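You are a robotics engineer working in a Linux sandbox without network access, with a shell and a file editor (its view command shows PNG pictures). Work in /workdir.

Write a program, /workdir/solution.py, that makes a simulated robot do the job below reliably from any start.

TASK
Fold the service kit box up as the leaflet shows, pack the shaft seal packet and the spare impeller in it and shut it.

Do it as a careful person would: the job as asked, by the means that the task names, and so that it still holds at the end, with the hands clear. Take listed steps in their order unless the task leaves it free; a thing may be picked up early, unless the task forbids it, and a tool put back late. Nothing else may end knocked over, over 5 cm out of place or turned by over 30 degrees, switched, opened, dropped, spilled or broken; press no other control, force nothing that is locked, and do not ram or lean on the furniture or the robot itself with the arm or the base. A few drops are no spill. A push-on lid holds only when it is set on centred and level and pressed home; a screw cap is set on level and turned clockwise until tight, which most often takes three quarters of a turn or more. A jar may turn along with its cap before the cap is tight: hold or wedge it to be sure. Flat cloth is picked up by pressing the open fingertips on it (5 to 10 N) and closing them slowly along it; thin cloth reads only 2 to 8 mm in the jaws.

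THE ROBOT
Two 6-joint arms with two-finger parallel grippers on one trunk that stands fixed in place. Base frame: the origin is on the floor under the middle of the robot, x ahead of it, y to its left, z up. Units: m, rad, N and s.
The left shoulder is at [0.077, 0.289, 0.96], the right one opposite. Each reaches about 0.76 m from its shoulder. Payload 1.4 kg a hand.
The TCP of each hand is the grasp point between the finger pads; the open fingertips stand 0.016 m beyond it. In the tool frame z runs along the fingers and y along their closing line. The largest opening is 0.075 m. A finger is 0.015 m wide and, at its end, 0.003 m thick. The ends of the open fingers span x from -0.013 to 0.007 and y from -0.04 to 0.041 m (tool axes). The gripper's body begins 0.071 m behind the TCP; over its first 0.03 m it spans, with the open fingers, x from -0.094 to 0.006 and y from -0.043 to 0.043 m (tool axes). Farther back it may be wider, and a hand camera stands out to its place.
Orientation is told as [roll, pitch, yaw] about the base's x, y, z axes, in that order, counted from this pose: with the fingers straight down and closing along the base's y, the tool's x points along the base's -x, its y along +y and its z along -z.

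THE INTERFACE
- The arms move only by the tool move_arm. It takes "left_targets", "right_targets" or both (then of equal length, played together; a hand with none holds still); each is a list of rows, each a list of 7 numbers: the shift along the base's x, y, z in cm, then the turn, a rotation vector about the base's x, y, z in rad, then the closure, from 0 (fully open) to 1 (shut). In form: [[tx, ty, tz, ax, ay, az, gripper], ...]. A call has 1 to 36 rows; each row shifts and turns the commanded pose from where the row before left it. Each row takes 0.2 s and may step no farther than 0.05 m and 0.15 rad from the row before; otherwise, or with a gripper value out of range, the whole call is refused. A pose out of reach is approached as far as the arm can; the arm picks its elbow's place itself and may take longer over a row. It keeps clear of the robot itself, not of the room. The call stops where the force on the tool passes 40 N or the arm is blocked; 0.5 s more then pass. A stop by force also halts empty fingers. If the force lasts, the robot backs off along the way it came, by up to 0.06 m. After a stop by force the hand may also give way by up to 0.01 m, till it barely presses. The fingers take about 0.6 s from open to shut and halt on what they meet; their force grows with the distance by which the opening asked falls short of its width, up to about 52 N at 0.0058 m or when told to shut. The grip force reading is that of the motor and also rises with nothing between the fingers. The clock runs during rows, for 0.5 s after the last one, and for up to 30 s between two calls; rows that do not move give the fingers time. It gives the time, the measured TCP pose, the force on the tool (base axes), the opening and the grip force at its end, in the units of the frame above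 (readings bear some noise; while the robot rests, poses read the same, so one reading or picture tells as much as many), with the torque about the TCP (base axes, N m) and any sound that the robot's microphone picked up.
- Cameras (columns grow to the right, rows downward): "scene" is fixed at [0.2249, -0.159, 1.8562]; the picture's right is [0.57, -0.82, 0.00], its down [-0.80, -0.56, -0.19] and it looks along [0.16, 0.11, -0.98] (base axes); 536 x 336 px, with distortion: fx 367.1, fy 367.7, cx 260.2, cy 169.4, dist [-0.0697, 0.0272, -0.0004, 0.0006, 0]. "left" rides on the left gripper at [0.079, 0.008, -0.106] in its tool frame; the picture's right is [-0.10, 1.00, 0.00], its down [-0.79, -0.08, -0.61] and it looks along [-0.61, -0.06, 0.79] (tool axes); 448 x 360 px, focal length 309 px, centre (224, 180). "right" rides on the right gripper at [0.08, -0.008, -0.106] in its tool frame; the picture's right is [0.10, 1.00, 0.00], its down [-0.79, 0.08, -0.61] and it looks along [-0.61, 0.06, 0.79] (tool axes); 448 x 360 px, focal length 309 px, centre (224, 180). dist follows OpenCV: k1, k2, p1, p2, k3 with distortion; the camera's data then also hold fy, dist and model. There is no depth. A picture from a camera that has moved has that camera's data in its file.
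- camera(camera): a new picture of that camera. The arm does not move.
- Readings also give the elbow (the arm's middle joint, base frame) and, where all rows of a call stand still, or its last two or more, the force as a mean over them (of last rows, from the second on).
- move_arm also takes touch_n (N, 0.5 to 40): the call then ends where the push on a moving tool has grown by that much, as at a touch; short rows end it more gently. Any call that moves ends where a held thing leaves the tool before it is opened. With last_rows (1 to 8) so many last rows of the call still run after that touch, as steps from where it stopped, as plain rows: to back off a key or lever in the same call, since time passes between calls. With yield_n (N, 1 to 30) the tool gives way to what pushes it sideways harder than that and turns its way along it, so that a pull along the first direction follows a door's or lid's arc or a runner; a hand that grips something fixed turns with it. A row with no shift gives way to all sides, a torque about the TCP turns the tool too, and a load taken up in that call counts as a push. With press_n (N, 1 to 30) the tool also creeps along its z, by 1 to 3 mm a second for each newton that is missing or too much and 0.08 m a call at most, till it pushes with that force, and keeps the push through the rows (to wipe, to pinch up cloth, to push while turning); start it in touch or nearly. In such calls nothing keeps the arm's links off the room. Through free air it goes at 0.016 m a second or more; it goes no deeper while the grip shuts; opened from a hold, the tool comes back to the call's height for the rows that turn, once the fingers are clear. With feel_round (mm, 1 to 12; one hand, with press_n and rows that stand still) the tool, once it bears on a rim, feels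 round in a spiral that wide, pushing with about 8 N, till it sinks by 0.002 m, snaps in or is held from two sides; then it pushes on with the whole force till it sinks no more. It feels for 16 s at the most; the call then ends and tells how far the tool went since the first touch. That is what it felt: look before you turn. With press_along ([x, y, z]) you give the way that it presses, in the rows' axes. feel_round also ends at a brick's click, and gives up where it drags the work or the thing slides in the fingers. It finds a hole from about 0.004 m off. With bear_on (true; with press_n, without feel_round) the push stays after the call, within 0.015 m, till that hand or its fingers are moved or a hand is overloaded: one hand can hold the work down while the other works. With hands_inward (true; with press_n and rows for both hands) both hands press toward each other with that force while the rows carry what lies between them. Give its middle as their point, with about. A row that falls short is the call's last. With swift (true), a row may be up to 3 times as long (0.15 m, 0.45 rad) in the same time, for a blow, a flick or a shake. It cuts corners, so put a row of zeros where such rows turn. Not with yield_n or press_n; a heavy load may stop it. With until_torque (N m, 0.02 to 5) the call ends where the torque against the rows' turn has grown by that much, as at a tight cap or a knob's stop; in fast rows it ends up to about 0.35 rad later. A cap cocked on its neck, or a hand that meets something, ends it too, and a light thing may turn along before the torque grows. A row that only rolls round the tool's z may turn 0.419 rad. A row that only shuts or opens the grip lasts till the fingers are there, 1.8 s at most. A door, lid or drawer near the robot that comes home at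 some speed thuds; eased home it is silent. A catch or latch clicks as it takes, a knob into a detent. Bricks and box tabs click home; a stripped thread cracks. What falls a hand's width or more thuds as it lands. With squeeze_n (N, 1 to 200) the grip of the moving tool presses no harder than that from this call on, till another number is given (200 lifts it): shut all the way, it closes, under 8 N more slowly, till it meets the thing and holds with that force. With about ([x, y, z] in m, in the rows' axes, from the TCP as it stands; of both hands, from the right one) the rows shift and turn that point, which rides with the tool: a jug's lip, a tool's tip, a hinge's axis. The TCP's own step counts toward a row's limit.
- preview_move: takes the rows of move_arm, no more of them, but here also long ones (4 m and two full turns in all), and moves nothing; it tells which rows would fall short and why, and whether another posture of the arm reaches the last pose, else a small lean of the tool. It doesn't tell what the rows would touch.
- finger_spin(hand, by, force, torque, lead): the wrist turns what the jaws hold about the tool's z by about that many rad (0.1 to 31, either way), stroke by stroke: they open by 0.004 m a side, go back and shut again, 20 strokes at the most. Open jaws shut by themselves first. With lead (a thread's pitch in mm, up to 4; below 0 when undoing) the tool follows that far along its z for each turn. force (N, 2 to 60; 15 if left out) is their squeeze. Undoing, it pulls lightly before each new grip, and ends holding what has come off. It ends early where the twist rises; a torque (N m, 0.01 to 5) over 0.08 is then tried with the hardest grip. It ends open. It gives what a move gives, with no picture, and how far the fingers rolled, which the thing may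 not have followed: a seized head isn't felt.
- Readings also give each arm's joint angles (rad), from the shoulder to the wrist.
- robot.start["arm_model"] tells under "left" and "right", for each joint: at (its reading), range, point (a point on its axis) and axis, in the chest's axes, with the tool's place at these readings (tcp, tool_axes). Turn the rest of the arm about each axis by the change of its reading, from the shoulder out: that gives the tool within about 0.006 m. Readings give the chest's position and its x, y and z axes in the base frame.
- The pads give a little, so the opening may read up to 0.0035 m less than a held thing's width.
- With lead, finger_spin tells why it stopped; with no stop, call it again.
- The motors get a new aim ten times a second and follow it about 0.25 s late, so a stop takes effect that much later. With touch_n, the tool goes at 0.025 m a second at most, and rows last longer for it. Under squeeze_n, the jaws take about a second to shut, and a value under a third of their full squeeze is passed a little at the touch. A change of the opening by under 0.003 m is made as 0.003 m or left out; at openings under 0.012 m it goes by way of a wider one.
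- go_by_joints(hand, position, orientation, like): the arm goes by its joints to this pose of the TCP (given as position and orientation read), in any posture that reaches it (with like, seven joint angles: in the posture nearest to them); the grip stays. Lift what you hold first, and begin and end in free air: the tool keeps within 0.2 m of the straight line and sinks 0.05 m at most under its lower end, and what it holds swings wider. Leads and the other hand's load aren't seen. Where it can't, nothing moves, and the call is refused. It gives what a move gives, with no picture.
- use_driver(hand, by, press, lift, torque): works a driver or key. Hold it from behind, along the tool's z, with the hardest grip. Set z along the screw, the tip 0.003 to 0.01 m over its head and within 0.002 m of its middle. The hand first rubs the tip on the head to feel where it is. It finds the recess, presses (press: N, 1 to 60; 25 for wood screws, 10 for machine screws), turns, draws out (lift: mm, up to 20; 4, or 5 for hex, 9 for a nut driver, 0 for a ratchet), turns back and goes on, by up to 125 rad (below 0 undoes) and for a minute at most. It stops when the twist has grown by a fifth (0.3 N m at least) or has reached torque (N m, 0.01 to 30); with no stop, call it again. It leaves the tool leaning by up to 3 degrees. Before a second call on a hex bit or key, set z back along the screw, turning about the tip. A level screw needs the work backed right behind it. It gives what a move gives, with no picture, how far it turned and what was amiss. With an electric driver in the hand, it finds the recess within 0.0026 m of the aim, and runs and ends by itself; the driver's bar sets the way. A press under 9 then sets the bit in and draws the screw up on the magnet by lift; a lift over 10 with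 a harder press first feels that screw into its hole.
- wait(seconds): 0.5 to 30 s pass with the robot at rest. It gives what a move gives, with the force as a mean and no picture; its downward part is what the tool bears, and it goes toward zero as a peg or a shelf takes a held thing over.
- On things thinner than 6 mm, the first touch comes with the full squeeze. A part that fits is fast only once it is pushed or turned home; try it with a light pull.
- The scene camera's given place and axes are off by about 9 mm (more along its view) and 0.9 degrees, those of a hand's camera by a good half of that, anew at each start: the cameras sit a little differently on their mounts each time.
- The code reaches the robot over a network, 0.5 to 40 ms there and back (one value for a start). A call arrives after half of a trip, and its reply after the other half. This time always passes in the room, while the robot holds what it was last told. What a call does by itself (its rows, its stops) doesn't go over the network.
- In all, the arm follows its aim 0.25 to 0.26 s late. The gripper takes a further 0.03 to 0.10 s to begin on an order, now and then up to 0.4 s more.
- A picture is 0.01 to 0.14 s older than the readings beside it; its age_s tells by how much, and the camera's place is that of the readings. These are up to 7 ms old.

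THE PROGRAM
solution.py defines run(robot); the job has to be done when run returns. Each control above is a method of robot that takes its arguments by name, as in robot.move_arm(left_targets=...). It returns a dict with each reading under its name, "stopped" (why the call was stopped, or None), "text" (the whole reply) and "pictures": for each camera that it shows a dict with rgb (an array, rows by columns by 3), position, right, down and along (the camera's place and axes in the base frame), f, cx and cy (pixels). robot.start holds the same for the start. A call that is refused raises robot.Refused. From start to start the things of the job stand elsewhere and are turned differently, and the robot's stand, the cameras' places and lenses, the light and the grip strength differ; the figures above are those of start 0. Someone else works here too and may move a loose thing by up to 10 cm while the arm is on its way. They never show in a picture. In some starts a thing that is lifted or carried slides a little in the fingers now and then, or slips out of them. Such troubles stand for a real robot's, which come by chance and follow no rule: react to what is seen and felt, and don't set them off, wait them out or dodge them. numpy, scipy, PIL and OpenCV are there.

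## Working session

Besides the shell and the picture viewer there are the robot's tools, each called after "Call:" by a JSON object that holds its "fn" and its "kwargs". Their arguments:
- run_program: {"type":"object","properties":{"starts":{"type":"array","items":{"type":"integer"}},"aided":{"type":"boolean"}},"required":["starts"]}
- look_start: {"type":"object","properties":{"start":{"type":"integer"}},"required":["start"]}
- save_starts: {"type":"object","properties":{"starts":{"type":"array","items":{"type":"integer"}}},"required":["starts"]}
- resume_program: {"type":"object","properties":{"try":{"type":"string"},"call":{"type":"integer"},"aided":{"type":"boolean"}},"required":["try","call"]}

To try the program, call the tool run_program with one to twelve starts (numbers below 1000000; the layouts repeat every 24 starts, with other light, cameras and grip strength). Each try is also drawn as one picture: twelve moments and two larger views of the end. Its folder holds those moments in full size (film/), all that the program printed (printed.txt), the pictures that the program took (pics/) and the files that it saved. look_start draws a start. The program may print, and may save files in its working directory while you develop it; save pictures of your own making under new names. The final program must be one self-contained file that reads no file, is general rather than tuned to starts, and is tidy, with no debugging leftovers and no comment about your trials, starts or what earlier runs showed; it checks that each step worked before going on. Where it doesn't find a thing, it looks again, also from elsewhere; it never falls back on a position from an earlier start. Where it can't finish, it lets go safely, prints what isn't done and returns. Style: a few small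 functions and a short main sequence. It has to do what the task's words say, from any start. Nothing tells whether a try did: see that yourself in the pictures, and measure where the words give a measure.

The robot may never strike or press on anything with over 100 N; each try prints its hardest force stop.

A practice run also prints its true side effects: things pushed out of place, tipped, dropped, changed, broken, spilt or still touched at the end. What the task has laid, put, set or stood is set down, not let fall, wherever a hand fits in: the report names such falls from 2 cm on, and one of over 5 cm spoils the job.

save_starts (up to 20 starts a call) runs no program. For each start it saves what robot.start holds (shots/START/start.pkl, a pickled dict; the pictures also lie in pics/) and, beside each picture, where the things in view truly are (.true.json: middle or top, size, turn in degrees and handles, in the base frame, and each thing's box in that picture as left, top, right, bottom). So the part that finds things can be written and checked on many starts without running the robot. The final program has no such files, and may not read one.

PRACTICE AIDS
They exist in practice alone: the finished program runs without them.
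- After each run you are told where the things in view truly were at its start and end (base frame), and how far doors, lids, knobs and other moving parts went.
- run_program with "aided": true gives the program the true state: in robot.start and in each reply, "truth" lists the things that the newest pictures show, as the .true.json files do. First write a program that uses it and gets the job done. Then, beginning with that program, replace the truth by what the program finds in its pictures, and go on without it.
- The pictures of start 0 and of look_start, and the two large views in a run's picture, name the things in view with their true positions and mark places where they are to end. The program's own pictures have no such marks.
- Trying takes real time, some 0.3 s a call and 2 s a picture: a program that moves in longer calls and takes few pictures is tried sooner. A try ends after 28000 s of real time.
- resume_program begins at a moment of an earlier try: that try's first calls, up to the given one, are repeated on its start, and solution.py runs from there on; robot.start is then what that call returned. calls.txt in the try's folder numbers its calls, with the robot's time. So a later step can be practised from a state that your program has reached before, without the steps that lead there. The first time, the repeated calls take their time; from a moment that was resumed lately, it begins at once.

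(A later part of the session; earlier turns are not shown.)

Call:
{"fn": "run_program", "kwargs": {"starts": [51,54,55,56,57,59,62,63,68,69,70,71], "aided": true}}

```text
start 51: the program ran to its end; ended at 1180 s after 581 calls; force stops 0; side effects: none; picture: runs/124_start51/film.png
truly, at the start (base frame, m): service kit box middle [0.377, 0.13, 0.741], turned 60.0 degrees; shaft seal packet middle [0.538, -0.136, 0.749], turned -14.0 degrees; service kit box inside top [0.376, 0.13, 0.743], turned 60.0 degrees; spare impeller middle [0.641, -0.002, 0.748], turned -165.0 degrees; service kit box right back ear middle [0.344, 0.278, 0.741], turned to 0.0 degrees (shut 90.0, open 0.0); service kit box back wall middle [0.287, 0.181, 0.741], turned to -0.0 degrees (shut 90.0, open 0.0); service kit box right side middle [0.433, 0.228, 0.741], turned to -0.0 degrees (shut 90.0, open 0.0); service kit box right lid wing middle [0.25, 0.319, 0.741], turned to 0.0 degrees (shut 90.0, open 0.0); service kit box lid middle [0.202, 0.229, 0.741], turned to 0.0 degrees (shut 90.0, open 0.0); service kit box left back ear middle [0.232, 0.082, 0.741], turned to 0.0 degrees (shut 90.0, open 0.0); service kit box left side middle [0.321, 0.031, 0.741], turned to -0.0 degrees (shut 90.0, open 0.0); service kit box left lid wing middle [0.149, 0.141, 0.741], turned to 0.0 degrees (shut 90.0, open 0.0); service kit box right front ear middle [0.522, 0.177, 0.741], turned to -0.0 degrees (shut 90.0, open 0.0); service kit box front wall middle [0.467, 0.079, 0.741], turned to -0.0 degrees (shut 90.0, open 0.0); service kit box lid flap middle [0.121, 0.275, 0.741], turned to 0.0 degrees (shut 90.0, open 0.0); service kit box wall top middle [0.493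, 0.064, 0.741], turned to -0.0 degrees (shut 90.0, open 0.0)
truly, at the end (base frame, m): service kit box middle [0.426, 0.048, 0.741], turned 9.0 degrees; shaft seal packet middle [0.46, 0.057, 0.752], turned 9.0 degrees; service kit box inside top [0.426, 0.049, 0.743], turned 9.0 degrees; spare impeller middle [0.392, 0.045, 0.751], turned -166.0 degrees; service kit box wall top middle [0.438, -0.025, 0.795], turned to 87.9 degrees (shut 90.0, open 0.0); leaflet middle [0.589, 0.451, 0.873], turned -30.0 degrees; service kit box front wall middle [0.438, -0.028, 0.768], turned to 89.5 degrees (shut 90.0, open 0.0); service kit box inner wall middle [0.437, -0.021, 0.769], turned to 91.3 degrees (shut 90.0, open 0.0); service kit box lid flap middle [0.436, -0.017, 0.772], turned to 87.1 degrees (shut 90.0, open 0.0); service kit box left back ear middle [0.358, 0.111, 0.768], turned to 89.5 degrees (shut 90.0, open 0.0); service kit box left side middle [0.341, 0.034, 0.768], turned to 90.3 degrees (shut 90.0, open 0.0); service kit box right back ear middle [0.471, 0.129, 0.768], turned to 89.5 degrees (shut 90.0, open 0.0); service kit box lid middle [0.425, 0.055, 0.794], turned to 92.7 degrees (shut 90.0, open 0.0)
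truly, parts that move: service kit box right back ear turns from 90 (shut) to 0 (open) degrees: 0 at the start, -58.3 to 147.7 on the way, 89.5 at the end; service kit box back wall turns from 90 (shut) to 0 (open) degrees: -0 at the start, -2 to 90.5 on the way, 87.6 at the end; service kit box right side turns from 90 (shut) to 0 (open) degrees: -0 at the start, -0 to 154.9 on the way, 89.6 at the end; service kit box right lid wing turns from 90 (shut) to 0 (open) degrees: 0 at the start, 0 to 161 on the way, 93.4 at the end; service kit box lid turns from 90 (shut) to 0 (open) degrees: 0 at the start, -0.5 to 92.7 on the way, 92.7 at the end; service kit box left back ear turns from 90 (shut) to 0 (open) degrees: 0 at the start, -39.7 to 148 on the way, 89.5 at the end; service kit box left side turns from 90 (shut) to 0 (open) degrees: -0 at the start, -0 to 149.6 on the way, 90.3 at the end; service kit box left lid wing turns from 90 (shut) to 0 (open) degrees: 0 at the start, 0 to 154 on the way, 89.7 at the end

start 54: the program ran to its end; ended at 1176 s after 577 calls; force stops 0; side effects: none; picture: runs/124_start54/film.png
truly, at the start (base frame, m): service kit box middle [0.407, 0.17, 0.741], turned 81.0 degrees; shaft seal packet middle [0.667, 0.104, 0.749], turned -34.0 degrees; service kit box inside top [0.405, 0.17, 0.743], turned 81.0 degrees; spare impeller middle [0.67, -0.059, 0.748], turned 103.0 degrees; service kit box back wall middle [0.305, 0.185, 0.741], turned to -0.0 degrees (shut 90.0, open 0.0); service kit box right back ear middle [0.323, 0.297, 0.741], turned to 0.0 degrees (shut 90.0, open 0.0); service kit box lid middle [0.208, 0.2, 0.741], turned to -0.0 degrees (shut 90.0, open 0.0); service kit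 box right lid wing middle [0.22, 0.302, 0.741], turned to 0.0 degrees (shut 90.0, open 0.0); service kit box right side middle [0.424, 0.281, 0.741], turned to -0.0 degrees (shut 90.0, open 0.0); service kit box left back ear middle [0.288, 0.074, 0.741], turned to 0.0 degrees (shut 90.0, open 0.0); service kit box left lid wing middle [0.189, 0.1, 0.741], turned to 0.0 degrees (shut 90.0, open 0.0); service kit box left side middle [0.39, 0.058, 0.741], turned to -0.0 degrees (shut 90.0, open 0.0); service kit box front wall middle [0.509, 0.154, 0.741], turned to -0.0 degrees (shut 90.0, open 0.0); service kit box right front ear middle [0.525, 0.266, 0.741], turned to -0.0 degrees (shut 90.0, open 0.0); service kit box wall top middle [0.538, 0.149, 0.741], turned to -0.0 degrees (shut 90.0, open 0.0); service kit box left front ear middle [0.491, 0.042, 0.741], turned to -0.0 degrees (shut 90.0, open 0.0)
truly, at the end (base frame, m): service kit box middle [0.428, 0.049, 0.741], turned 8.0 degrees; shaft seal packet middle [0.456, 0.055, 0.752], turned 9.0 degrees; service kit box inside top [0.428, 0.051, 0.743], turned 8.0 degrees; spare impeller middle [0.389, 0.045, 0.751], turned 87.0 degrees; service kit box wall top middle [0.437, -0.023, 0.795], turned to 85.7 degrees (shut 90.0, open 0.0); service kit box left back ear middle [0.362, 0.115, 0.768], turned to 89.5 degrees (shut 90.0, open 0.0); service kit box front wall middle [0.438, -0.027, 0.768], turned to 89.5 degrees (shut 90.0, open 0.0); service kit box inner wall middle [0.437, -0.02, 0.769], turned to 93.5 degrees (shut 90.0, open 0.0); service kit box lid flap middle [0.436, -0.015, 0.772], turned to 87.1 degrees (shut 90.0, open 0.0); service kit box back wall middle [0.418, 0.126, 0.768],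 turned to 87.6 degrees (shut 90.0, open 0.0); service kit box right front ear middle [0.494, -0.016, 0.768], turned to 89.6 degrees (shut 90.0, open 0.0); service kit box left side middle [0.342, 0.038, 0.768], turned to 90.2 degrees (shut 90.0, open 0.0); service kit box left lid wing middle [0.347, 0.043, 0.774], turned to 91.9 degrees (shut 90.0, open 0.0); service kit box right back ear middle [0.475, 0.13, 0.768], turned to 89.5 degrees (shut 90.0, open 0.0); service kit box lid middle [0.427, 0.056, 0.794], turned to 92.7 degrees (shut 90.0, open 0.0)
truly, parts that move: service kit box back wall turns from 90 (shut) to 0 (open) degrees: -0 at the start, -1.4 to 90.5 on the way, 87.6 at the end; service kit box right back ear turns from 90 (shut) to 0 (open) degrees: 0 at the start, -68.8 to 147.4 on the way, 89.5 at the end; service kit box lid turns from 90 (shut) to 0 (open) degrees: -0 at the start, -0.5 to 92.7 on the way, 92.7 at the end; service kit box right lid wing turns from 90 (shut) to 0 (open) degrees: 0 at the start, 0 to 168.1 on the way, 97.2 at the end; service kit box right side turns from 90 (shut) to 0 (open) degrees: -0 at the start, -0 to 158 on the way, 89.6 at the end; service kit box left back ear turns from 90 (shut) to 0 (open) degrees: 0 at the start, -46 to 148.3 on the way, 89.5 at the end; service kit box left lid wing turns from 90 (shut) to 0 (open) degrees: 0 at the start, 0 to 158.7 on the way, 91.9 at the end; service kit box left side turns from 90 (shut) to 0 (open) degrees: -0 at the start, -0 to 151.3 on the way, 90.2 at the end

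start 55: the program ran to its end; ended at 1243 s after 629 calls; force stops 0; side effects: none; picture: runs/124_start55/film.png
truly, at the start (base frame, m): service kit box middle [0.505, 0.152, 0.741], turned 30.0 degrees; shaft seal packet middle [0.485, -0.172, 0.749], turned 76.0 degrees; service kit box inside top [0.504, 0.154, 0.743], turned 30.0 degrees; spare impeller middle [0.357, -0.129, 0.748], turned -65.0 degrees; service kit box left back ear middle [0.356, 0.185, 0.741], turned to 0.0 degrees (shut 90.0, open 0.0); service kit box left lid wing middle [0.314, 0.279, 0.741], turned to 0.0 degrees (shut 90.0, open 0.0); service kit box left side middle [0.406, 0.096, 0.741], turned to -0.0 degrees (shut 90.0, open 0.0); service kit box back wall middle [0.453, 0.242, 0.741], turned to -0.0 degrees (shut 90.0, open 0.0); service kit box lid middle [0.405, 0.327, 0.741], turned to 0.0 degrees (shut 90.0, open 0.0); service kit box lid flap middle [0.358, 0.408, 0.741], turned to 0.0 degrees (shut 90.0, open 0.0); service kit box left front ear middle [0.457, 0.007, 0.741], turned to -0.0 degrees (shut 90.0, open 0.0); service kit box right back ear middle [0.552, 0.297, 0.741], turned to 0.0 degrees (shut 90.0, open 0.0); service kit box right lid wing middle [0.492, 0.381, 0.741], turned to 0.0 degrees (shut 90.0, open 0.0); service kit box front wall middle [0.556, 0.063, 0.741], turned to -0.0 degrees (shut 90.0, open 0.0); service kit box right side middle [0.603, 0.208, 0.741], turned to -0.0 degrees (shut 90.0, open 0.0); service kit box wall top middle [0.571, 0.037, 0.741], turned to -0.0 degrees (shut 90.0, open 0.0)
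truly, at the end (base frame, m): service kit box middle [0.424, 0.048, 0.741], turned 7.0 degrees; shaft seal packet middle [0.453, 0.058, 0.752], turned 5.0 degrees; service kit box inside top [0.424, 0.05, 0.743], turned 7.0 degrees; spare impeller middle [0.388, 0.043, 0.751], turned -99.0 degrees; service kit box wall top middle [0.433, -0.025, 0.795], turned to 86.2 degrees (shut 90.0, open 0.0); service kit box front wall middle [0.434, -0.028, 0.768], turned to 89.5 degrees (shut 90.0, open 0.0); service kit box inner wall middle [0.433, -0.021, 0.769], turned to 93.0 degrees (shut 90.0, open 0.0); service kit box lid flap middle [0.432, -0.016, 0.774], turned to 87.9 degrees (shut 90.0, open 0.0); service kit box left back ear middle [0.358, 0.114, 0.768], turned to 89.5 degrees (shut 90.0, open 0.0); service kit box back wall middle [0.414, 0.125, 0.768], turned to 87.6 degrees (shut 90.0, open 0.0); service kit box right front ear middle [0.49, -0.017, 0.768], turned to 89.6 degrees (shut 90.0, open 0.0); service kit box left side middle [0.338, 0.037, 0.768], turned to 90.0 degrees (shut 90.0, open 0.0); service kit box left lid wing middle [0.343, 0.042, 0.775], turned to 92.4 degrees (shut 90.0, open 0.0); service kit box right back ear middle [0.471, 0.129, 0.768], turned to 89.5 degrees (shut 90.0, open 0.0); service kit box lid middle [0.423, 0.055, 0.795], turned to 91.8 degrees (shut 90.0, open 0.0)
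truly, parts that move: service kit box left back ear turns from 90 (shut) to 0 (open) degrees: 0 at the start, -50 to 148.6 on the way, 89.5 at the end; service kit box left lid wing turns from 90 (shut) to 0 (open) degrees: 0 at the start, 0 to 160 on the way, 92.4 at the end; service kit box left side turns from 90 (shut) to 0 (open) degrees: -0 at the start, -0 to 152.4 on the way, 90 at the end; service kit box back wall turns from 90 (shut) to 0 (open) degrees: -0 at the start, -1.4 to 90.5 on the way, 87.6 at the end; service kit box lid turns from 90 (shut) to 0 (open) degrees: 0 at the start, -0.5 to 92.2 on the way, 91.8 at the end; service kit box lid flap turns from 90 (shut) to 0 (open) degrees: 0 at the start, 0 to 132 on the way, 87.9 at the end; service kit box left front ear turns from 90 (shut) to 0 (open) degrees: -0 at the start, -50 to 148.5 on the way, 89.6 at the end; service kit box right back ear turns from 90 (shut) to 0 (open) degrees: 0 at the start, -69.4 to 147.2 on the way, 89.5 at the end

start 56: the program ran to its end; ended at 1313 s after 671 calls; force stops 0; side effects: kit impeller on the floor; kit impeller was dropped, not set down; picture: runs/124_start56/film.png
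truly, at the start (base frame, m): service kit box middle [0.388, 0.226, 0.741], turned 28.0 degrees; shaft seal packet middle [0.597, 0.011, 0.749], turned 83.0 degrees; service kit box inside top [0.387, 0.227, 0.743], turned 28.0 degrees; spare impeller middle [0.521, -0.056, 0.748], turned 74.0 degrees; service kit box left side middle [0.288, 0.172, 0.741], turned to -0.0 degrees (shut 90.0, open 0.0); service kit box left back ear middle [0.24, 0.263, 0.741], turned to 0.0 degrees (shut 90.0, open 0.0); service kit box back wall middle [0.34, 0.317, 0.741], turned to -0.0 degrees (shut 90.0, open 0.0); service kit box left front ear middle [0.337, 0.082, 0.741], turned to -0.0 degrees (shut 90.0, open 0.0); service kit box front wall middle [0.437, 0.135, 0.741], turned to -0.0 degrees (shut 90.0, open 0.0); service kit box left lid wing middle [0.202, 0.358, 0.741], turned to 0.0 degrees (shut 90.0, open 0.0); service kit box lid middle [0.293, 0.403, 0.741], turned to 0.0 degrees (shut 90.0, open 0.0); service kit box right side middle [0.488, 0.279, 0.741], turned to -0.0 degrees (shut 90.0, open 0.0); service kit box wall top middle [0.451, 0.108, 0.741], turned to -0.0 degrees (shut 90.0, open 0.0); service kit box right back ear middle [0.44, 0.369, 0.741], turned to 0.0 degrees (shut 90.0, open 0.0); service kit box inner wall middle [0.465, 0.082, 0.741], turned to -0.0 degrees (shut 90.0, open 0.0); service kit box right front ear middle [0.536, 0.188, 0.741], turned to -0.0 degrees (shut 90.0, open 0.0)
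truly, at the end (base frame, m): service kit box middle [0.414, 0.047, 0.741], turned 3.0 degrees; shaft seal packet middle [0.45, 0.053, 0.752], turned 3.0 degrees; service kit box inside top [0.414, 0.049, 0.743], turned 3.0 degrees; spare impeller middle [0.327, -0.174, 0.008], turned 44.0 degrees; service kit box lid flap middle [0.402, 0.265, 0.889], turned to 71.5 degrees (shut 90.0, open 0.0); service kit box left lid wing middle [0.325, 0.204, 0.84], turned to 94.0 degrees (shut 90.0, open 0.0); service kit box lid middle [0.405, 0.219, 0.822], turned to -0.1 degrees (shut 90.0, open 0.0); service kit box right lid wing middle [0.486, 0.212, 0.84], turned to 92.1 degrees (shut 90.0, open 0.0); service kit box wall top middle [0.418, -0.026, 0.795], turned to 84.9 degrees (shut 90.0, open 0.0); service kit box front wall middle [0.418, -0.03, 0.768], turned to 89.5 degrees (shut 90.0, open 0.0); service kit box inner wall middle [0.417, -0.022, 0.769], turned to 94.3 degrees (shut 90.0, open 0.0); service kit box left back ear middle [0.353, 0.118, 0.768], turned to 88.2 degrees (shut 90.0, open 0.0); service kit box back wall middle [0.408, 0.144, 0.759], turned to 40.4 degrees (shut 90.0, open 0.0); leaflet middle [0.593, 0.562, 0.873], turned -32.0 degrees; service kit box left side middle [0.327, 0.043, 0.768], turned to 90.3 degrees (shut 90.0, open 0.0); service kit box right back ear middle [0.467, 0.125, 0.768], turned to 87.6 degrees (shut 90.0, open 0.0)
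truly, parts that move: service kit box left side turns from 90 (shut) to 0 (open) degrees: -0 at the start, -0.1 to 147.9 on the way, 90.3 at the end; service kit box left back ear turns from 90 (shut) to 0 (open) degrees: 0 at the start, -32.1 to 148.3 on the way, 88.2 at the end; service kit box back wall turns from 90 (shut) to 0 (open) degrees: -0 at the start, -4 to 87.3 on the way, 40.4 at the end; service kit box left front ear turns from 90 (shut) to 0 (open) degrees: -0 at the start, -32.2 to 148.4 on the way, 89.6 at the end; service kit box front wall turns from 90 (shut) to 0 (open) degrees: -0 at the start, -0 to 90.5 on the way, 89.5 at the end; service kit box left lid wing turns from 90 (shut) to 0 (open) degrees: 0 at the start, 0 to 162.2 on the way, 94 at the end; service kit box lid turns from 90 (shut) to 0 (open) degrees: 0 at the start, -0.6 to 11.6 on the way, -0.1 at the end; service kit box right side turns from 90 (shut) to 0 (open) degrees: -0 at the start, -0 to 158.2 on the way, 89.4 at the end

start 57: the program ran to its end; ended at 1231 s after 639 calls; force stops 0; side effects: none; picture: runs/124_start57/film.png
truly, at the start (base frame, m): service kit box middle [0.285, 0.142, 0.741], turned 40.0 degrees; shaft seal packet middle [0.557, -0.002, 0.749], turned -164.0 degrees; service kit box inside top [0.284, 0.143, 0.743], turned 40.0 degrees; spare impeller middle [0.445, -0.078, 0.748], turned -162.0 degrees; service kit box right side middle [0.372, 0.214, 0.741], turned to -0.0 degrees (shut 90.0, open 0.0); service kit box right back ear middle [0.307, 0.293, 0.741], turned to 0.0 degrees (shut 90.0, open 0.0); service kit box back wall middle [0.219, 0.221, 0.741], turned to -0.0 degrees (shut 90.0, open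 0.0); service kit box right front ear middle [0.438, 0.135, 0.741], turned to -0.0 degrees (shut 90.0, open 0.0); service kit box front wall middle [0.351, 0.063, 0.741], turned to -0.0 degrees (shut 90.0, open 0.0); service kit box right lid wing middle [0.233, 0.365, 0.741], turned to 0.0 degrees (shut 90.0, open 0.0); service kit box lid middle [0.157, 0.297, 0.741], turned to 0.0 degrees (shut 90.0, open 0.0); service kit box wall top middle [0.37, 0.04, 0.741], turned to -0.0 degrees (shut 90.0, open 0.0); leaflet middle [0.555, 0.391, 0.873], turned -41.0 degrees; service kit box left side middle [0.198, 0.07, 0.741], turned to -0.0 degrees (shut 90.0, open 0.0); service kit box left back ear middle [0.133, 0.149, 0.741], turned to 0.0 degrees (shut 90.0, open 0.0); service kit box inner wall middle [0.389, 0.017, 0.741], turned to -0.0 degrees (shut 90.0, open 0.0)
truly, at the end (base frame, m): service kit box middle [0.44, -0.034, 0.741], turned 0.0 degrees; shaft seal packet middle [0.475, -0.035, 0.752], turned -179.0 degrees; service kit box inside top [0.44, -0.032, 0.743], turned 0.0 degrees; spare impeller middle [0.412, -0.034, 0.751], turned -177.0 degrees; service kit box wall top middle [0.44, -0.107, 0.795], turned to 85.5 degrees (shut 90.0, open 0.0); service kit box front wall middle [0.44, -0.111, 0.768], turned to 89.5 degrees (shut 90.0, open 0.0); service kit box inner wall middle [0.44, -0.104, 0.769], turned to 93.7 degrees (shut 90.0, open 0.0); service kit box lid flap middle [0.44, -0.099, 0.773], turned to 87.5 degrees (shut 90.0, open 0.0); leaflet middle [0.555, 0.391, 0.873], turned -41.0 degrees; service kit box left side middle [0.353, -0.035, 0.768], turned to 89.7 degrees (shut 90.0, open 0.0); service kit box lid middle [0.44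, -0.027, 0.795], turned to 92.2 degrees (shut 90.0, open 0.0); service kit box right lid wing middle [0.519, -0.029, 0.775], turned to 97.1 degrees (shut 90.0, open 0.0); service kit box right side middle [0.526, -0.033, 0.768], turned to 90.0 degrees (shut 90.0, open 0.0); service kit box left back ear middle [0.382, 0.039, 0.768], turned to 89.5 degrees (shut 90.0, open 0.0); service kit box back wall middle [0.439, 0.044, 0.768], turned to 87.6 degrees (shut 90.0, open 0.0)
truly, parts that move: service kit box right side turns from 90 (shut) to 0 (open) degrees: -0 at the start, -0 to 158.5 on the way, 90 at the end; service kit box right back ear turns from 90 (shut) to 0 (open) degrees: 0 at the start, -70.1 to 148.8 on the way, 89.5 at the end; service kit box back wall turns from 90 (shut) to 0 (open) degrees: -0 at the start, -4.2 to 90.5 on the way, 87.6 at the end; service kit box right front ear turns from 90 (shut) to 0 (open) degrees: -0 at the start, -70.1 to 147.3 on the way, 89.6 at the end; service kit box front wall turns from 90 (shut) to 0 (open) degrees: -0 at the start, -0.1 to 90.5 on the way, 89.5 at the end; service kit box right lid wing turns from 90 (shut) to 0 (open) degrees: 0 at the start, 0 to 168.2 on the way, 97.1 at the end; service kit box lid turns from 90 (shut) to 0 (open) degrees: 0 at the start, -0.5 to 92.2 on the way, 92.2 at the end; service kit box wall top turns from 90 (shut) to 0 (open) degrees: -0 at the start, -0.1 to 98.5 on the way, 85.5 at the end

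start 59: the program ran to its end; ended at 1561 s after 828 calls; force stops 0; side effects: none; picture: runs/124_start59/film.png
truly, at the start (base frame, m): service kit box middle [0.321, 0.095, 0.741], turned 35.0 degrees; shaft seal packet middle [0.615, -0.089, 0.749], turned -44.0 degrees; service kit box inside top [0.32, 0.096, 0.743], turned 35.0 degrees; spare impeller middle [0.589, -0.188, 0.748], turned -150.0 degrees; service kit box back wall middle [0.262, 0.179, 0.741], turned to -0.0 degrees (shut 90.0, open 0.0); service kit box right side middle [0.414, 0.16, 0.741], turned to -0.0 degrees (shut 90.0, open 0.0); service kit box right back ear middle [0.354, 0.244, 0.741], turned to 0.0 degrees (shut 90.0, open 0.0); service kit box left side middle [0.229, 0.029, 0.741], turned to -0.0 degrees (shut 90.0, open 0.0); service kit box left back ear middle [0.17, 0.113, 0.741], turned to 0.0 degrees (shut 90.0, open 0.0); service kit box front wall middle [0.381, 0.01, 0.741], turned to -0.0 degrees (shut 90.0, open 0.0); service kit box lid middle [0.205, 0.259, 0.741], turned to 0.0 degrees (shut 90.0, open 0.0); service kit box right front ear middle [0.472, 0.076, 0.741], turned to -0.0 degrees (shut 90.0, open 0.0); service kit box wall top middle [0.398, -0.014, 0.741], turned to -0.0 degrees (shut 90.0, open 0.0); service kit box right lid wing middle [0.287, 0.321, 0.741], turned to 0.0 degrees (shut 90.0, open 0.0); service kit box left front ear middle [0.288, -0.054, 0.741], turned to -0.0 degrees (shut 90.0, open 0.0); service kit box inner wall middle [0.415, -0.038, 0.741], turned to -0.0 degrees (shut 90.0, open 0.0)
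truly, at the end (base frame, m): service kit box middle [0.4, -0.017, 0.741], turned 21.0 degrees; shaft seal packet middle [0.433, -0.004, 0.752], turned 24.0 degrees; service kit box inside top [0.399, -0.015, 0.743], turned 21.0 degrees; spare impeller middle [0.366, -0.032, 0.751], turned -135.0 degrees; service kit box wall top middle [0.426, -0.086, 0.795], turned to 85.3 degrees (shut 90.0, open 0.0); service kit box front wall middle [0.427, -0.089, 0.768], turned to 89.5 degrees (shut 90.0, open 0.0); service kit box lid flap middle [0.423, -0.078, 0.774], turned to 88.0 degrees (shut 90.0, open 0.0); service kit box inner wall middle [0.424, -0.082, 0.769], turned to 93.9 degrees (shut 90.0, open 0.0); service kit box left side middle [0.319, -0.047, 0.768], turned to 89.9 degrees (shut 90.0, open 0.0); service kit box left lid wing middle [0.321, -0.043, 0.775], turned to 88.1 degrees (shut 90.0, open 0.0); service kit box right front ear middle [0.479, -0.066, 0.768], turned to 89.6 degrees (shut 90.0, open 0.0); service kit box lid middle [0.397, -0.01, 0.795], turned to 91.6 degrees (shut 90.0, open 0.0); leaflet middle [0.625, 0.298, 0.873], turned -49.0 degrees; service kit box left back ear middle [0.321, 0.032, 0.768], turned to 89.5 degrees (shut 90.0, open 0.0); service kit box back wall middle [0.373, 0.056, 0.768], turned to 87.6 degrees (shut 90.0, open 0.0); service kit box right back ear middle [0.428, 0.072, 0.768], turned to 89.5 degrees (shut 90.0, open 0.0)
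truly, parts that move: service kit box back wall turns from 90 (shut) to 0 (open) degrees: -0 at the start, -2.8 to 90.5 on the way, 87.6 at the end; service kit box right side turns from 90 (shut) to 0 (open) degrees: -0 at the start, -0 to 148.5 on the way, 89.7 at the end; service kit box right back ear turns from 90 (shut) to 0 (open) degrees: 0 at the start, -35 to 147.5 on the way, 89.5 at the end; service kit box left side turns from 90 (shut) to 0 (open) degrees: -0 at the start, -0 to 155.2 on the way, 89.9 at the end; service kit box left back ear turns from 90 (shut) to 0 (open) degrees: 0 at the start, -59.7 to 146.8 on the way, 89.5 at the end; service kit box front wall turns from 90 (shut) to 0 (open) degrees: -0 at the start, -0 to 90.5 on the way, 89.5 at the end; service kit box lid turns from 90 (shut) to 0 (open) degrees: 0 at the start, -0.6 to 92.2 on the way, 91.6 at the end; service kit box right front ear turns from 90 (shut) to 0 (open) degrees: -0 at the start, -35.1 to 147.3 on the way, 89.6 at the end

start 62: the program ran to its end; ended at 1096 s after 550 calls; force stops 0; side effects: none; picture: runs/124_start62/film.png
truly, at the start (base frame, m): service kit box middle [0.329, 0.16, 0.741], turned 53.0 degrees; shaft seal packet middle [0.714, 0.013, 0.749], turned -110.0 degrees; service kit box inside top [0.328, 0.161, 0.743], turned 53.0 degrees; spare impeller middle [0.527, -0.103, 0.748], turned 18.0 degrees; service kit box right side middle [0.398, 0.25, 0.741], turned to -0.0 degrees (shut 90.0, open 0.0); service kit box back wall middle [0.247, 0.223, 0.741], turned to -0.0 degrees (shut 90.0, open 0.0); service kit box right back ear middle [0.316, 0.312, 0.741], turned to 0.0 degrees (shut 90.0, open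 0.0); service kit box front wall middle [0.411, 0.097, 0.741], turned to -0.0 degrees (shut 90.0, open 0.0); service kit box right front ear middle [0.479, 0.187, 0.741], turned to -0.0 degrees (shut 90.0, open 0.0); service kit box left side middle [0.26, 0.07, 0.741], turned to -0.0 degrees (shut 90.0, open 0.0); service kit box wall top middle [0.435, 0.079, 0.741], turned to -0.0 degrees (shut 90.0, open 0.0); service kit box left back ear middle [0.179, 0.132, 0.741], turned to 0.0 degrees (shut 90.0, open 0.0); service kit box inner wall middle [0.458, 0.061, 0.741], turned to -0.0 degrees (shut 90.0, open 0.0); service kit box left front ear middle [0.342, 0.008, 0.741], turned to -0.0 degrees (shut 90.0, open 0.0); service kit box lid middle [0.169, 0.282, 0.741], turned to 0.0 degrees (shut 90.0, open 0.0); service kit box right lid wing middle [0.229, 0.365, 0.741], turned to 0.0 degrees (shut 90.0, open 0.0)
truly, at the end (base frame, m): service kit box middle [0.417, 0.055, 0.741], turned 10.0 degrees; shaft seal packet middle [0.447, 0.063, 0.752], turned -169.0 degrees; service kit box inside top [0.416, 0.057, 0.743], turned 10.0 degrees; spare impeller middle [0.381, 0.05, 0.751], turned 3.0 degrees; service kit box wall top middle [0.429, -0.017, 0.795], turned to 88.3 degrees (shut 90.0, open 0.0); service kit box front wall middle [0.429, -0.021, 0.768], turned to 89.5 degrees (shut 90.0, open 0.0); service kit box left back ear middle [0.348, 0.118, 0.768], turned to 89.5 degrees (shut 90.0, open 0.0); service kit box inner wall middle [0.428, -0.014, 0.769], turned to 90.9 degrees (shut 90.0, open 0.0); service kit box lid flap middle [0.427, -0.009, 0.774], turned to 87.8 degrees (shut 90.0, open 0.0); service kit box right front ear middle [0.485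, -0.008, 0.768], turned to 89.6 degrees (shut 90.0, open 0.0); service kit box left side middle [0.331, 0.041, 0.768], turned to 90.1 degrees (shut 90.0, open 0.0); leaflet middle [0.621, 0.452, 0.873], turned -39.0 degrees; service kit box right back ear middle [0.461, 0.137, 0.768], turned to 89.5 degrees (shut 90.0, open 0.0); service kit box lid middle [0.416, 0.062, 0.795], turned to 91.9 degrees (shut 90.0, open 0.0)
truly, parts that move: service kit box right side turns from 90 (shut) to 0 (open) degrees: -0 at the start, -0 to 156.2 on the way, 89.5 at the end; service kit box back wall turns from 90 (shut) to 0 (open) degrees: -0 at the start, -2.2 to 90.5 on the way, 87.6 at the end; service kit box right back ear turns from 90 (shut) to 0 (open) degrees: 0 at the start, -62.9 to 144.5 on the way, 89.5 at the end; service kit box front wall turns from 90 (shut) to 0 (open) degrees: -0 at the start, -0.1 to 90.5 on the way, 89.5 at the end; service kit box right front ear turns from 90 (shut) to 0 (open) degrees: -0 at the start, -62.9 to 148.5 on the way, 89.6 at the end; service kit box left side turns from 90 (shut) to 0 (open) degrees: -0 at the start, -0 to 151.7 on the way, 90.1 at the end; service kit box wall top turns from 90 (shut) to 0 (open) degrees: -0 at the start, -0 to 98.5 on the way, 88.3 at the end; service kit box left back ear turns from 90 (shut) to 0 (open) degrees: 0 at the start, -47.7 to 148.5 on the way, 89.5 at the end

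start 63: the program ran to its end; ended at 1211 s after 620 calls; force stops 0; side effects: none; picture: runs/124_start63/film.png
truly, at the start (base frame, m): service kit box middle [0.514, 0.137, 0.741], turned 20.0 degrees; shaft seal packet middle [0.575, -0.131, 0.749], turned -72.0 degrees; service kit box inside top [0.514, 0.139, 0.743], turned 20.0 degrees; spare impeller middle [0.392, -0.103, 0.748], turned -92.0 degrees; service kit box left back ear middle [0.373, 0.195, 0.741], turned to 0.0 degrees (shut 90.0, open 0.0); service kit box left side middle [0.408, 0.099, 0.741], turned to -0.0 degrees (shut 90.0, open 0.0); service kit box left lid wing middle [0.348, 0.295, 0.741], turned to 0.0 degrees (shut 90.0, open 0.0); service kit box left front ear middle [0.443, 0.002, 0.741], turned to -0.0 degrees (shut 90.0, open 0.0); service kit box back wall middle [0.479, 0.235, 0.741], turned to -0.0 degrees (shut 90.0, open 0.0); service kit box lid middle [0.445, 0.327, 0.741], turned to 0.0 degrees (shut 90.0, open 0.0); service kit box front wall middle [0.549, 0.04, 0.741], turned to -0.0 degrees (shut 90.0, open 0.0); service kit box wall top middle [0.56, 0.012, 0.741], turned to -0.0 degrees (shut 90.0, open 0.0); service kit box lid flap middle [0.413, 0.414, 0.741], turned to 0.0 degrees (shut 90.0, open 0.0); service kit box inner wall middle [0.57, -0.015, 0.741], turned to -0.0 degrees (shut 90.0, open 0.0); service kit box right back ear middle [0.585, 0.272, 0.741], turned to 0.0 degrees (shut 90.0, open 0.0); service kit box right side middle [0.62, 0.176, 0.741], turned to -0.0 degrees (shut 90.0, open 0.0)
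truly, at the end (base frame, m): service kit box middle [0.426, 0.048, 0.741], turned 7.0 degrees; shaft seal packet middle [0.456, 0.053, 0.752], turned 8.0 degrees; service kit box inside top [0.426, 0.05, 0.743], turned 7.0 degrees; spare impeller middle [0.39, 0.041, 0.751], turned -122.0 degrees; service kit box wall top middle [0.434, -0.025, 0.795], turned to 82.0 degrees (shut 90.0, open 0.0); service kit box front wall middle [0.435, -0.028, 0.768], turned to 89.5 degrees (shut 90.0, open 0.0); service kit box inner wall middle [0.434, -0.021, 0.769], turned to 97.1 degrees (shut 90.0, open 0.0); service kit box left back ear middle [0.36, 0.114, 0.768], turned to 89.5 degrees (shut 90.0, open 0.0); service kit box lid flap middle [0.433, -0.017, 0.773], turned to 87.7 degrees (shut 90.0, open 0.0); service kit box back wall middle [0.417, 0.125, 0.768], turned to 87.6 degrees (shut 90.0, open 0.0); service kit box right front ear middle [0.491, -0.018, 0.768], turned to 89.6 degrees (shut 90.0, open 0.0); service kit box left side middle [0.34, 0.038, 0.768], turned to 90.1 degrees (shut 90.0, open 0.0); service kit box left lid wing middle [0.345, 0.042, 0.775], turned to 91.8 degrees (shut 90.0, open 0.0); service kit box right back ear middle [0.474, 0.128, 0.768], turned to 89.5 degrees (shut 90.0, open 0.0); service kit box lid middle [0.425, 0.055, 0.795], turned to 92.0 degrees (shut 90.0, open 0.0)
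truly, parts that move: service kit box left back ear turns from 90 (shut) to 0 (open) degrees: 0 at the start, -50.2 to 148.1 on the way, 89.5 at the end; service kit box left side turns from 90 (shut) to 0 (open) degrees: -0 at the start, -0.1 to 152.5 on the way, 90.1 at the end; service kit box left lid wing turns from 90 (shut) to 0 (open) degrees: 0 at the start, 0 to 158.9 on the way, 91.8 at the end; service kit box left front ear turns from 90 (shut) to 0 (open) degrees: -0 at the start, -50.2 to 148.1 on the way, 89.6 at the end; service kit box back wall turns from 90 (shut) to 0 (open) degrees: -0 at the start, -1.5 to 90.5 on the way, 87.6 at the end; service kit box lid turns from 90 (shut) to 0 (open) degrees: 0 at the start, -0.7 to 92.2 on the way, 92 at the end; service kit box front wall turns from 90 (shut) to 0 (open) degrees: -0 at the start, -0.1 to 90.5 on the way, 89.5 at the end; service kit box wall top turns from 90 (shut) to 0 (open) degrees: -0 at the start, -0.3 to 98.5 on the way, 82 at the end

start 68: the program ran to its end; ended at 1228 s after 620 calls; force stops 0; side effects: none; picture: runs/124_start68/film.png
truly, at the start (base frame, m): service kit box middle [0.52, 0.179, 0.741], turned 33.0 degrees; shaft seal packet middle [0.563, -0.173, 0.749], turned 131.0 degrees; service kit box inside top [0.519, 0.18, 0.743], turned 33.0 degrees; spare impeller middle [0.408, -0.087, 0.748], turned 178.0 degrees; service kit box lid flap middle [0.358, 0.425, 0.741], turned to 0.0 degrees (shut 90.0, open 0.0); service kit box left lid wing middle [0.322, 0.293, 0.741], turned to 0.0 degrees (shut 90.0, open 0.0); service kit box lid middle [0.41, 0.347, 0.741], turned to -0.0 degrees (shut 90.0, open 0.0); service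 kit box right lid wing middle [0.493, 0.406, 0.741], turned to 0.0 degrees (shut 90.0, open 0.0); service kit box left back ear middle [0.369, 0.202, 0.741], turned to 0.0 degrees (shut 90.0, open 0.0); service kit box back wall middle [0.463, 0.265, 0.741], turned to -0.0 degrees (shut 90.0, open 0.0); service kit box right back ear middle [0.558, 0.326, 0.741], turned to 0.0 degrees (shut 90.0, open 0.0)
truly, at the end (base frame, m): service kit box middle [0.434, 0.043, 0.741], turned 7.0 degrees; shaft seal packet middle [0.462, 0.048, 0.752], turned -174.0 degrees; service kit box inside top [0.434, 0.044, 0.743], turned 7.0 degrees; spare impeller middle [0.396, 0.039, 0.751], turned 147.0 degrees; service kit box wall top middle [0.443, -0.03, 0.795], turned to 83.2 degrees (shut 90.0, open 0.0); service kit box front wall middle [0.443, -0.034, 0.768], turned to 89.5 degrees (shut 90.0, open 0.0); service kit box inner wall middle [0.442, -0.026, 0.769], turned to 96.0 degrees (shut 90.0, open 0.0); service kit box left back ear middle [0.368, 0.109, 0.768], turned to 89.5 degrees (shut 90.0, open 0.0); service kit box lid flap middle [0.442, -0.022, 0.774], turned to 87.8 degrees (shut 90.0, open 0.0); service kit box back wall middle [0.424, 0.12, 0.768], turned to 87.6 degrees (shut 90.0, open 0.0); service kit box left side middle [0.348, 0.032, 0.768], turned to 90.5 degrees (shut 90.0, open 0.0); service kit box left lid wing middle [0.352, 0.036, 0.775], turned to 90.0 degrees (shut 90.0, open 0.0); service kit box right front ear middle [0.5, -0.023, 0.768], turned to 89.6 degrees (shut 90.0, open 0.0); service kit box right back ear middle [0.482, 0.123, 0.768], turned to 89.5 degrees (shut 90.0, open 0.0); service kit box lid middle [0.433, 0.05,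 0.795], turned to 91.9 degrees (shut 90.0, open 0.0)
truly, parts that move: service kit box lid flap turns from 90 (shut) to 0 (open) degrees: 0 at the start, 0 to 132.8 on the way, 87.8 at the end; service kit box left lid wing turns from 90 (shut) to 0 (open) degrees: 0 at the start, 0 to 155.7 on the way, 90 at the end; service kit box lid turns from 90 (shut) to 0 (open) degrees: -0 at the start, -0.5 to 92.4 on the way, 91.9 at the end; service kit box right lid wing turns from 90 (shut) to 0 (open) degrees: 0 at the start, 0 to 163.1 on the way, 94.4 at the end; service kit box left back ear turns from 90 (shut) to 0 (open) degrees: 0 at the start, -57.7 to 148.3 on the way, 89.5 at the end; service kit box back wall turns from 90 (shut) to 0 (open) degrees: -0 at the start, -1.8 to 90.5 on the way, 87.6 at the end; service kit box right back ear turns from 90 (shut) to 0 (open) degrees: 0 at the start, -51.9 to 147 on the way, 89.5 at the end; service kit box left side turns from 90 (shut) to 0 (open) degrees: -0 at the start, -0.1 to 154.8 on the way, 90.5 at the end

start 69: the program ran to its end; ended at 1513 s after 746 calls; force stops 1, the hardest at 40 N; side effects: none; picture: runs/124_start69/film.png
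truly, at the start (base frame, m): service kit box middle [0.501, 0.055, 0.741], turned 19.0 degrees; shaft seal packet middle [0.767, -0.179, 0.749], turned -83.0 degrees; service kit box inside top [0.5, 0.056, 0.743], turned 19.0 degrees; spare impeller middle [0.632, -0.221, 0.748], turned -42.0 degrees; service kit box left back ear middle [0.361, 0.116, 0.741], turned to 0.0 degrees (shut 90.0, open 0.0); service kit box left lid wing middle [0.339, 0.216, 0.741], turned to 0.0 degrees (shut 90.0, open 0.0); service kit box left side middle [0.393, 0.018, 0.741], turned to -0.0 degrees (shut 90.0, open 0.0); service kit box back wall middle [0.468, 0.152, 0.741], turned to -0.0 degrees (shut 90.0, open 0.0); service kit box lid middle [0.436, 0.245, 0.741], turned to 0.0 degrees (shut 90.0, open 0.0); service kit box left front ear middle [0.426, -0.079, 0.741], turned to -0.0 degrees (shut 90.0, open 0.0); service kit box lid flap middle [0.407, 0.334, 0.741], turned to 0.0 degrees (shut 90.0, open 0.0); service kit box front wall middle [0.534, -0.043, 0.741], turned to -0.0 degrees (shut 90.0, open 0.0); service kit box right back ear middle [0.575, 0.188, 0.741], turned to 0.0 degrees (shut 90.0, open 0.0); service kit box right lid wing middle [0.532, 0.281, 0.741], turned to 0.0 degrees (shut 90.0, open 0.0); service kit box wall top middle [0.543, -0.072, 0.741], turned to -0.0 degrees (shut 90.0, open 0.0); service kit box right side middle [0.608, 0.091, 0.741], turned to -0.0 degrees (shut 90.0, open 0.0)
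truly, at the end (base frame, m): service kit box middle [0.423, 0.055, 0.741], turned 8.0 degrees; shaft seal packet middle [0.451, 0.058, 0.752], turned -172.0 degrees; service kit box inside top [0.423, 0.056, 0.743], turned 8.0 degrees; spare impeller middle [0.381, 0.046, 0.751], turned -42.0 degrees; service kit box wall top middle [0.434, -0.018, 0.795], turned to 86.8 degrees (shut 90.0, open 0.0); service kit box front wall middle [0.434, -0.021, 0.768], turned to 89.5 degrees (shut 90.0, open 0.0); service kit box left back ear middle [0.356, 0.119, 0.768], turned to 89.5 degrees (shut 90.0, open 0.0); service kit box inner wall middle [0.433, -0.014, 0.769], turned to 92.4 degrees (shut 90.0, open 0.0); service kit box lid flap middle [0.433, -0.01, 0.772], turned to 87.3 degrees (shut 90.0, open 0.0); service kit box right front ear middle [0.49, -0.01, 0.768], turned to 89.6 degrees (shut 90.0, open 0.0); service kit box left side middle [0.338, 0.043, 0.768], turned to 90.1 degrees (shut 90.0, open 0.0); service kit box left lid wing middle [0.343, 0.047, 0.774], turned to 94.9 degrees (shut 90.0, open 0.0); service kit box right back ear middle [0.47, 0.136, 0.768], turned to 89.5 degrees (shut 90.0, open 0.0); service kit box lid middle [0.422, 0.062, 0.794], turned to 92.5 degrees (shut 90.0, open 0.0)
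truly, parts that move: service kit box left back ear turns from 90 (shut) to 0 (open) degrees: 0 at the start, -60.3 to 147.9 on the way, 89.5 at the end; service kit box left lid wing turns from 90 (shut) to 0 (open) degrees: 0 at the start, 0 to 163.9 on the way, 94.9 at the end; service kit box left side turns from 90 (shut) to 0 (open) degrees: -0 at the start, -0 to 155.5 on the way, 90.1 at the end; service kit box back wall turns from 90 (shut) to 0 (open) degrees: -0 at the start, -2.6 to 90.5 on the way, 87.6 at the end; service kit box lid turns from 90 (shut) to 0 (open) degrees: 0 at the start, -0.5 to 93.5 on the way, 92.5 at the end; service kit box left front ear turns from 90 (shut) to 0 (open) degrees: -0 at the start, -60.3 to 148.6 on the way, 89.6 at the end; service kit box lid flap turns from 90 (shut) to 0 (open) degrees: 0 at the start, 0 to 126.1 on the way, 87.3 at the end; service kit box front wall turns from 90 (shut) to 0 (open) degrees: -0 at the start, -0 to 90.5 on the way, 89.5 at the end

start 70: the program ran to its end; ended at 1149 s after 587 calls; force stops 1, the hardest at 40 N; side effects: none; picture: runs/124_start70/film.png
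truly, at the start (base frame, m): service kit box middle [0.37, 0.162, 0.741], turned 77.0 degrees; shaft seal packet middle [0.499, -0.041, 0.749], turned 20.0 degrees; service kit box inside top [0.368, 0.162, 0.743], turned 77.0 degrees; spare impeller middle [0.662, -0.001, 0.748], turned -176.0 degrees; service kit box back wall middle [0.269, 0.185, 0.741], turned to -0.0 degrees (shut 90.0, open 0.0); service kit box right side middle [0.395, 0.272, 0.741], turned to -0.0 degrees (shut 90.0, open 0.0); service kit box right back ear middle [0.295, 0.295, 0.741], turned to 0.0 degrees (shut 90.0, open 0.0); service kit box front wall middle [0.47, 0.138, 0.741], turned to -0.0 degrees (shut 90.0, open 0.0); service kit box left side middle [0.344, 0.051, 0.741], turned to 0.0 degrees (shut 90.0, open 0.0); service kit box left back ear middle [0.244, 0.074, 0.741], turned to 0.0 degrees (shut 90.0, open 0.0); service kit box lid middle [0.173, 0.206, 0.741], turned to -0.0 degrees (shut 90.0, open 0.0); service kit box right front ear middle [0.495, 0.249, 0.741], turned to -0.0 degrees (shut 90.0, open 0.0); service kit box right lid wing middle [0.193, 0.307, 0.741], turned to 0.0 degrees (shut 90.0, open 0.0); service kit box wall top middle [0.499, 0.132, 0.741], turned to -0.0 degrees (shut 90.0, open 0.0); service kit box left front ear middle [0.444, 0.028, 0.741], turned to -0.0 degrees (shut 90.0, open 0.0); service kit box inner wall middle [0.528, 0.125, 0.741], turned to -0.0 degrees (shut 90.0, open 0.0)
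truly, at the end (base frame, m): service kit box middle [0.415, 0.055, 0.741], turned 8.0 degrees; shaft seal packet middle [0.445, 0.061, 0.752], turned 9.0 degrees; service kit box inside top [0.415, 0.057, 0.743], turned 8.0 degrees; spare impeller middle [0.377, 0.05, 0.751], turned -132.0 degrees; leaflet middle [0.555, 0.493, 0.873], turned -32.0 degrees; service kit box wall top middle [0.426, -0.018, 0.795], turned to 88.8 degrees (shut 90.0, open 0.0); service kit box left back ear middle [0.348, 0.12, 0.768], turned to 89.5 degrees (shut 90.0, open 0.0); service kit box front wall middle [0.426, -0.021, 0.768], turned to 89.5 degrees (shut 90.0, open 0.0); service kit box inner wall middle [0.425, -0.014, 0.769], turned to 90.4 degrees (shut 90.0, open 0.0); service kit box lid flap middle [0.424, -0.009, 0.774], turned to 87.9 degrees (shut 90.0, open 0.0); service kit box right front ear middle [0.482, -0.009, 0.768], turned to 89.6 degrees (shut 90.0, open 0.0); service kit box left side middle [0.33, 0.043, 0.768], turned to 90.1 degrees (shut 90.0, open 0.0); service kit box right back ear middle [0.461, 0.136, 0.768], turned to 89.5 degrees (shut 90.0, open 0.0); service kit box lid middle [0.414, 0.062, 0.795], turned to 91.7 degrees (shut 90.0, open 0.0)
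truly, parts that move: service kit box back wall turns from 90 (shut) to 0 (open) degrees: -0 at the start, -1.9 to 90.5 on the way, 87.6 at the end; service kit box right side turns from 90 (shut) to 0 (open) degrees: -0 at the start, -0 to 154.8 on the way, 89.5 at the end; service kit box right back ear turns from 90 (shut) to 0 (open) degrees: 0 at the start, -58.2 to 147.8 on the way, 89.5 at the end; service kit box front wall turns from 90 (shut) to 0 (open) degrees: -0 at the start, -0 to 90.5 on the way, 89.5 at the end; service kit box left side turns from 90 (shut) to 0 (open) degrees: 0 at the start, -0.1 to 154.2 on the way, 90.1 at the end; service kit box left back ear turns from 90 (shut) to 0 (open) degrees: 0 at the start, -56 to 148 on the way, 89.5 at the end; service kit box lid turns from 90 (shut) to 0 (open) degrees: -0 at the start, -0.5 to 92.2 on the way, 91.7 at the end; service kit box right front ear turns from 90 (shut) to 0 (open) degrees: -0 at the start, -58.2 to 148 on the way, 89.6 at the end

start 71: the program ran to its end; ended at 1604 s after 824 calls; force stops 0; side effects: kit box is still touched; kit box back is still touched; kit box left front ear is still touched; picture: runs/124_start71/film.png
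truly, at the start (base frame, m): service kit box middle [0.429, 0.195, 0.741], turned -17.0 degrees; shaft seal packet middle [0.627, -0.139, 0.749], turned 103.0 degrees; service kit box inside top [0.43, 0.196, 0.743], turned -17.0 degrees; spare impeller middle [0.365, -0.23, 0.748], turned 148.0 degrees; service kit box left lid wing middle [0.391, 0.42, 0.741], turned to 0.0 degrees (shut 90.0, open 0.0); service kit box lid flap middle [0.515, 0.477, 0.741], turned to 0.0 degrees (shut 90.0, open 0.0); service kit box left back ear middle [0.351, 0.325, 0.741], turned to 0.0 degrees (shut 90.0, open 0.0); service kit box lid middle [0.488, 0.387, 0.741], turned to 0.0 degrees (shut 90.0, open 0.0); service kit box back wall middle [0.459, 0.293, 0.741], turned to -0.0 degrees (shut 90.0, open 0.0); service kit box left side middle [0.321, 0.227, 0.741], turned to -0.0 degrees (shut 90.0, open 0.0); service kit box right lid wing middle [0.586, 0.361, 0.741], turned to 0.0 degrees (shut 90.0, open 0.0); service kit box right back ear middle [0.567, 0.26, 0.741], turned to 0.0 degrees (shut 90.0, open 0.0); service kit box left front ear middle [0.292, 0.129, 0.741], turned to -0.0 degrees (shut 90.0, open 0.0)
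truly, at the end (base frame, m): service kit box middle [0.425, 0.059, 0.741], turned 26.0 degrees; shaft seal packet middle [0.531, -0.245, 0.749], turned 13.0 degrees; service kit box inside top [0.424, 0.06, 0.743], turned 26.0 degrees; spare impeller middle [0.427, -0.258, 0.748], turned 149.0 degrees; service kit box left front ear middle [0.406, -0.032, 0.767], turned to 88.5 degrees (shut 90.0, open 0.0); service kit box front wall middle [0.469, -0.034, 0.748], turned to 13.6 degrees (shut 90.0, open 0.0); service kit box back wall middle [0.38, 0.152, 0.741], turned to 0.1 degrees (shut 90.0, open 0.0); service kit box inner wall middle [0.478, -0.052, 0.782], turned to 75.5 degrees (shut 90.0, open 0.0); service kit box wall top middle [0.482, -0.059, 0.756], turned to 24.4 degrees (shut 90.0, open 0.0); service kit box right front ear middle [0.508, 0.016, 0.767], turned to 87.6 degrees (shut 90.0, open 0.0); service kit box right back ear middle [0.473, 0.191, 0.768], turned to -31.9 degrees (shut 90.0, open 0.0); service kit box right side middle [0.502, 0.096, 0.768], turned to 91.9 degrees (shut 90.0, open 0.0); service kit box left side middle [0.348, 0.022, 0.768], turned to 91.9 degrees (shut 90.0, open 0.0); service kit box left back ear middle [0.292, 0.105, 0.768], turned to -28.7 degrees (shut 90.0, open 0.0); service kit box lid middle [0.337, 0.24, 0.741], turned to -0.1 degrees (shut 90.0, open 0.0); service kit box right lid wing middle [0.428, 0.287, 0.742], turned to 0.0 degrees (shut 90.0, open 0.0)
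truly, parts that move: service kit box left lid wing turns from 90 (shut) to 0 (open) degrees: 0 at the start, 0 to 0.1 on the way, 0 at the end; service kit box lid flap turns from 90 (shut) to 0 (open) degrees: 0 at the start, 0 to 0.6 on the way, 0.2 at the end; service kit box left back ear turns from 90 (shut) to 0 (open) degrees: 0 at the start, -58.1 to 0.3 on the way, -28.7 at the end; service kit box lid turns from 90 (shut) to 0 (open) degrees: 0 at the start, -0.3 to 1.5 on the way, -0.1 at the end; service kit box back wall turns from 90 (shut) to 0 (open) degrees: -0 at the start, -2 to 0.3 on the way, 0.1 at the end; service kit box left side turns from 90 (shut) to 0 (open) degrees: -0 at the start, -0 to 154.7 on the way, 91.9 at the end; service kit box right lid wing turns from 90 (shut) to 0 (open) degrees: 0 at the start, 0 to 0.3 on the way, 0 at the end; service kit box right back ear turns from 90 (shut) to 0 (open) degrees: 0 at the start, -68.2 to 0.2 on the way, -31.9 at the end
```

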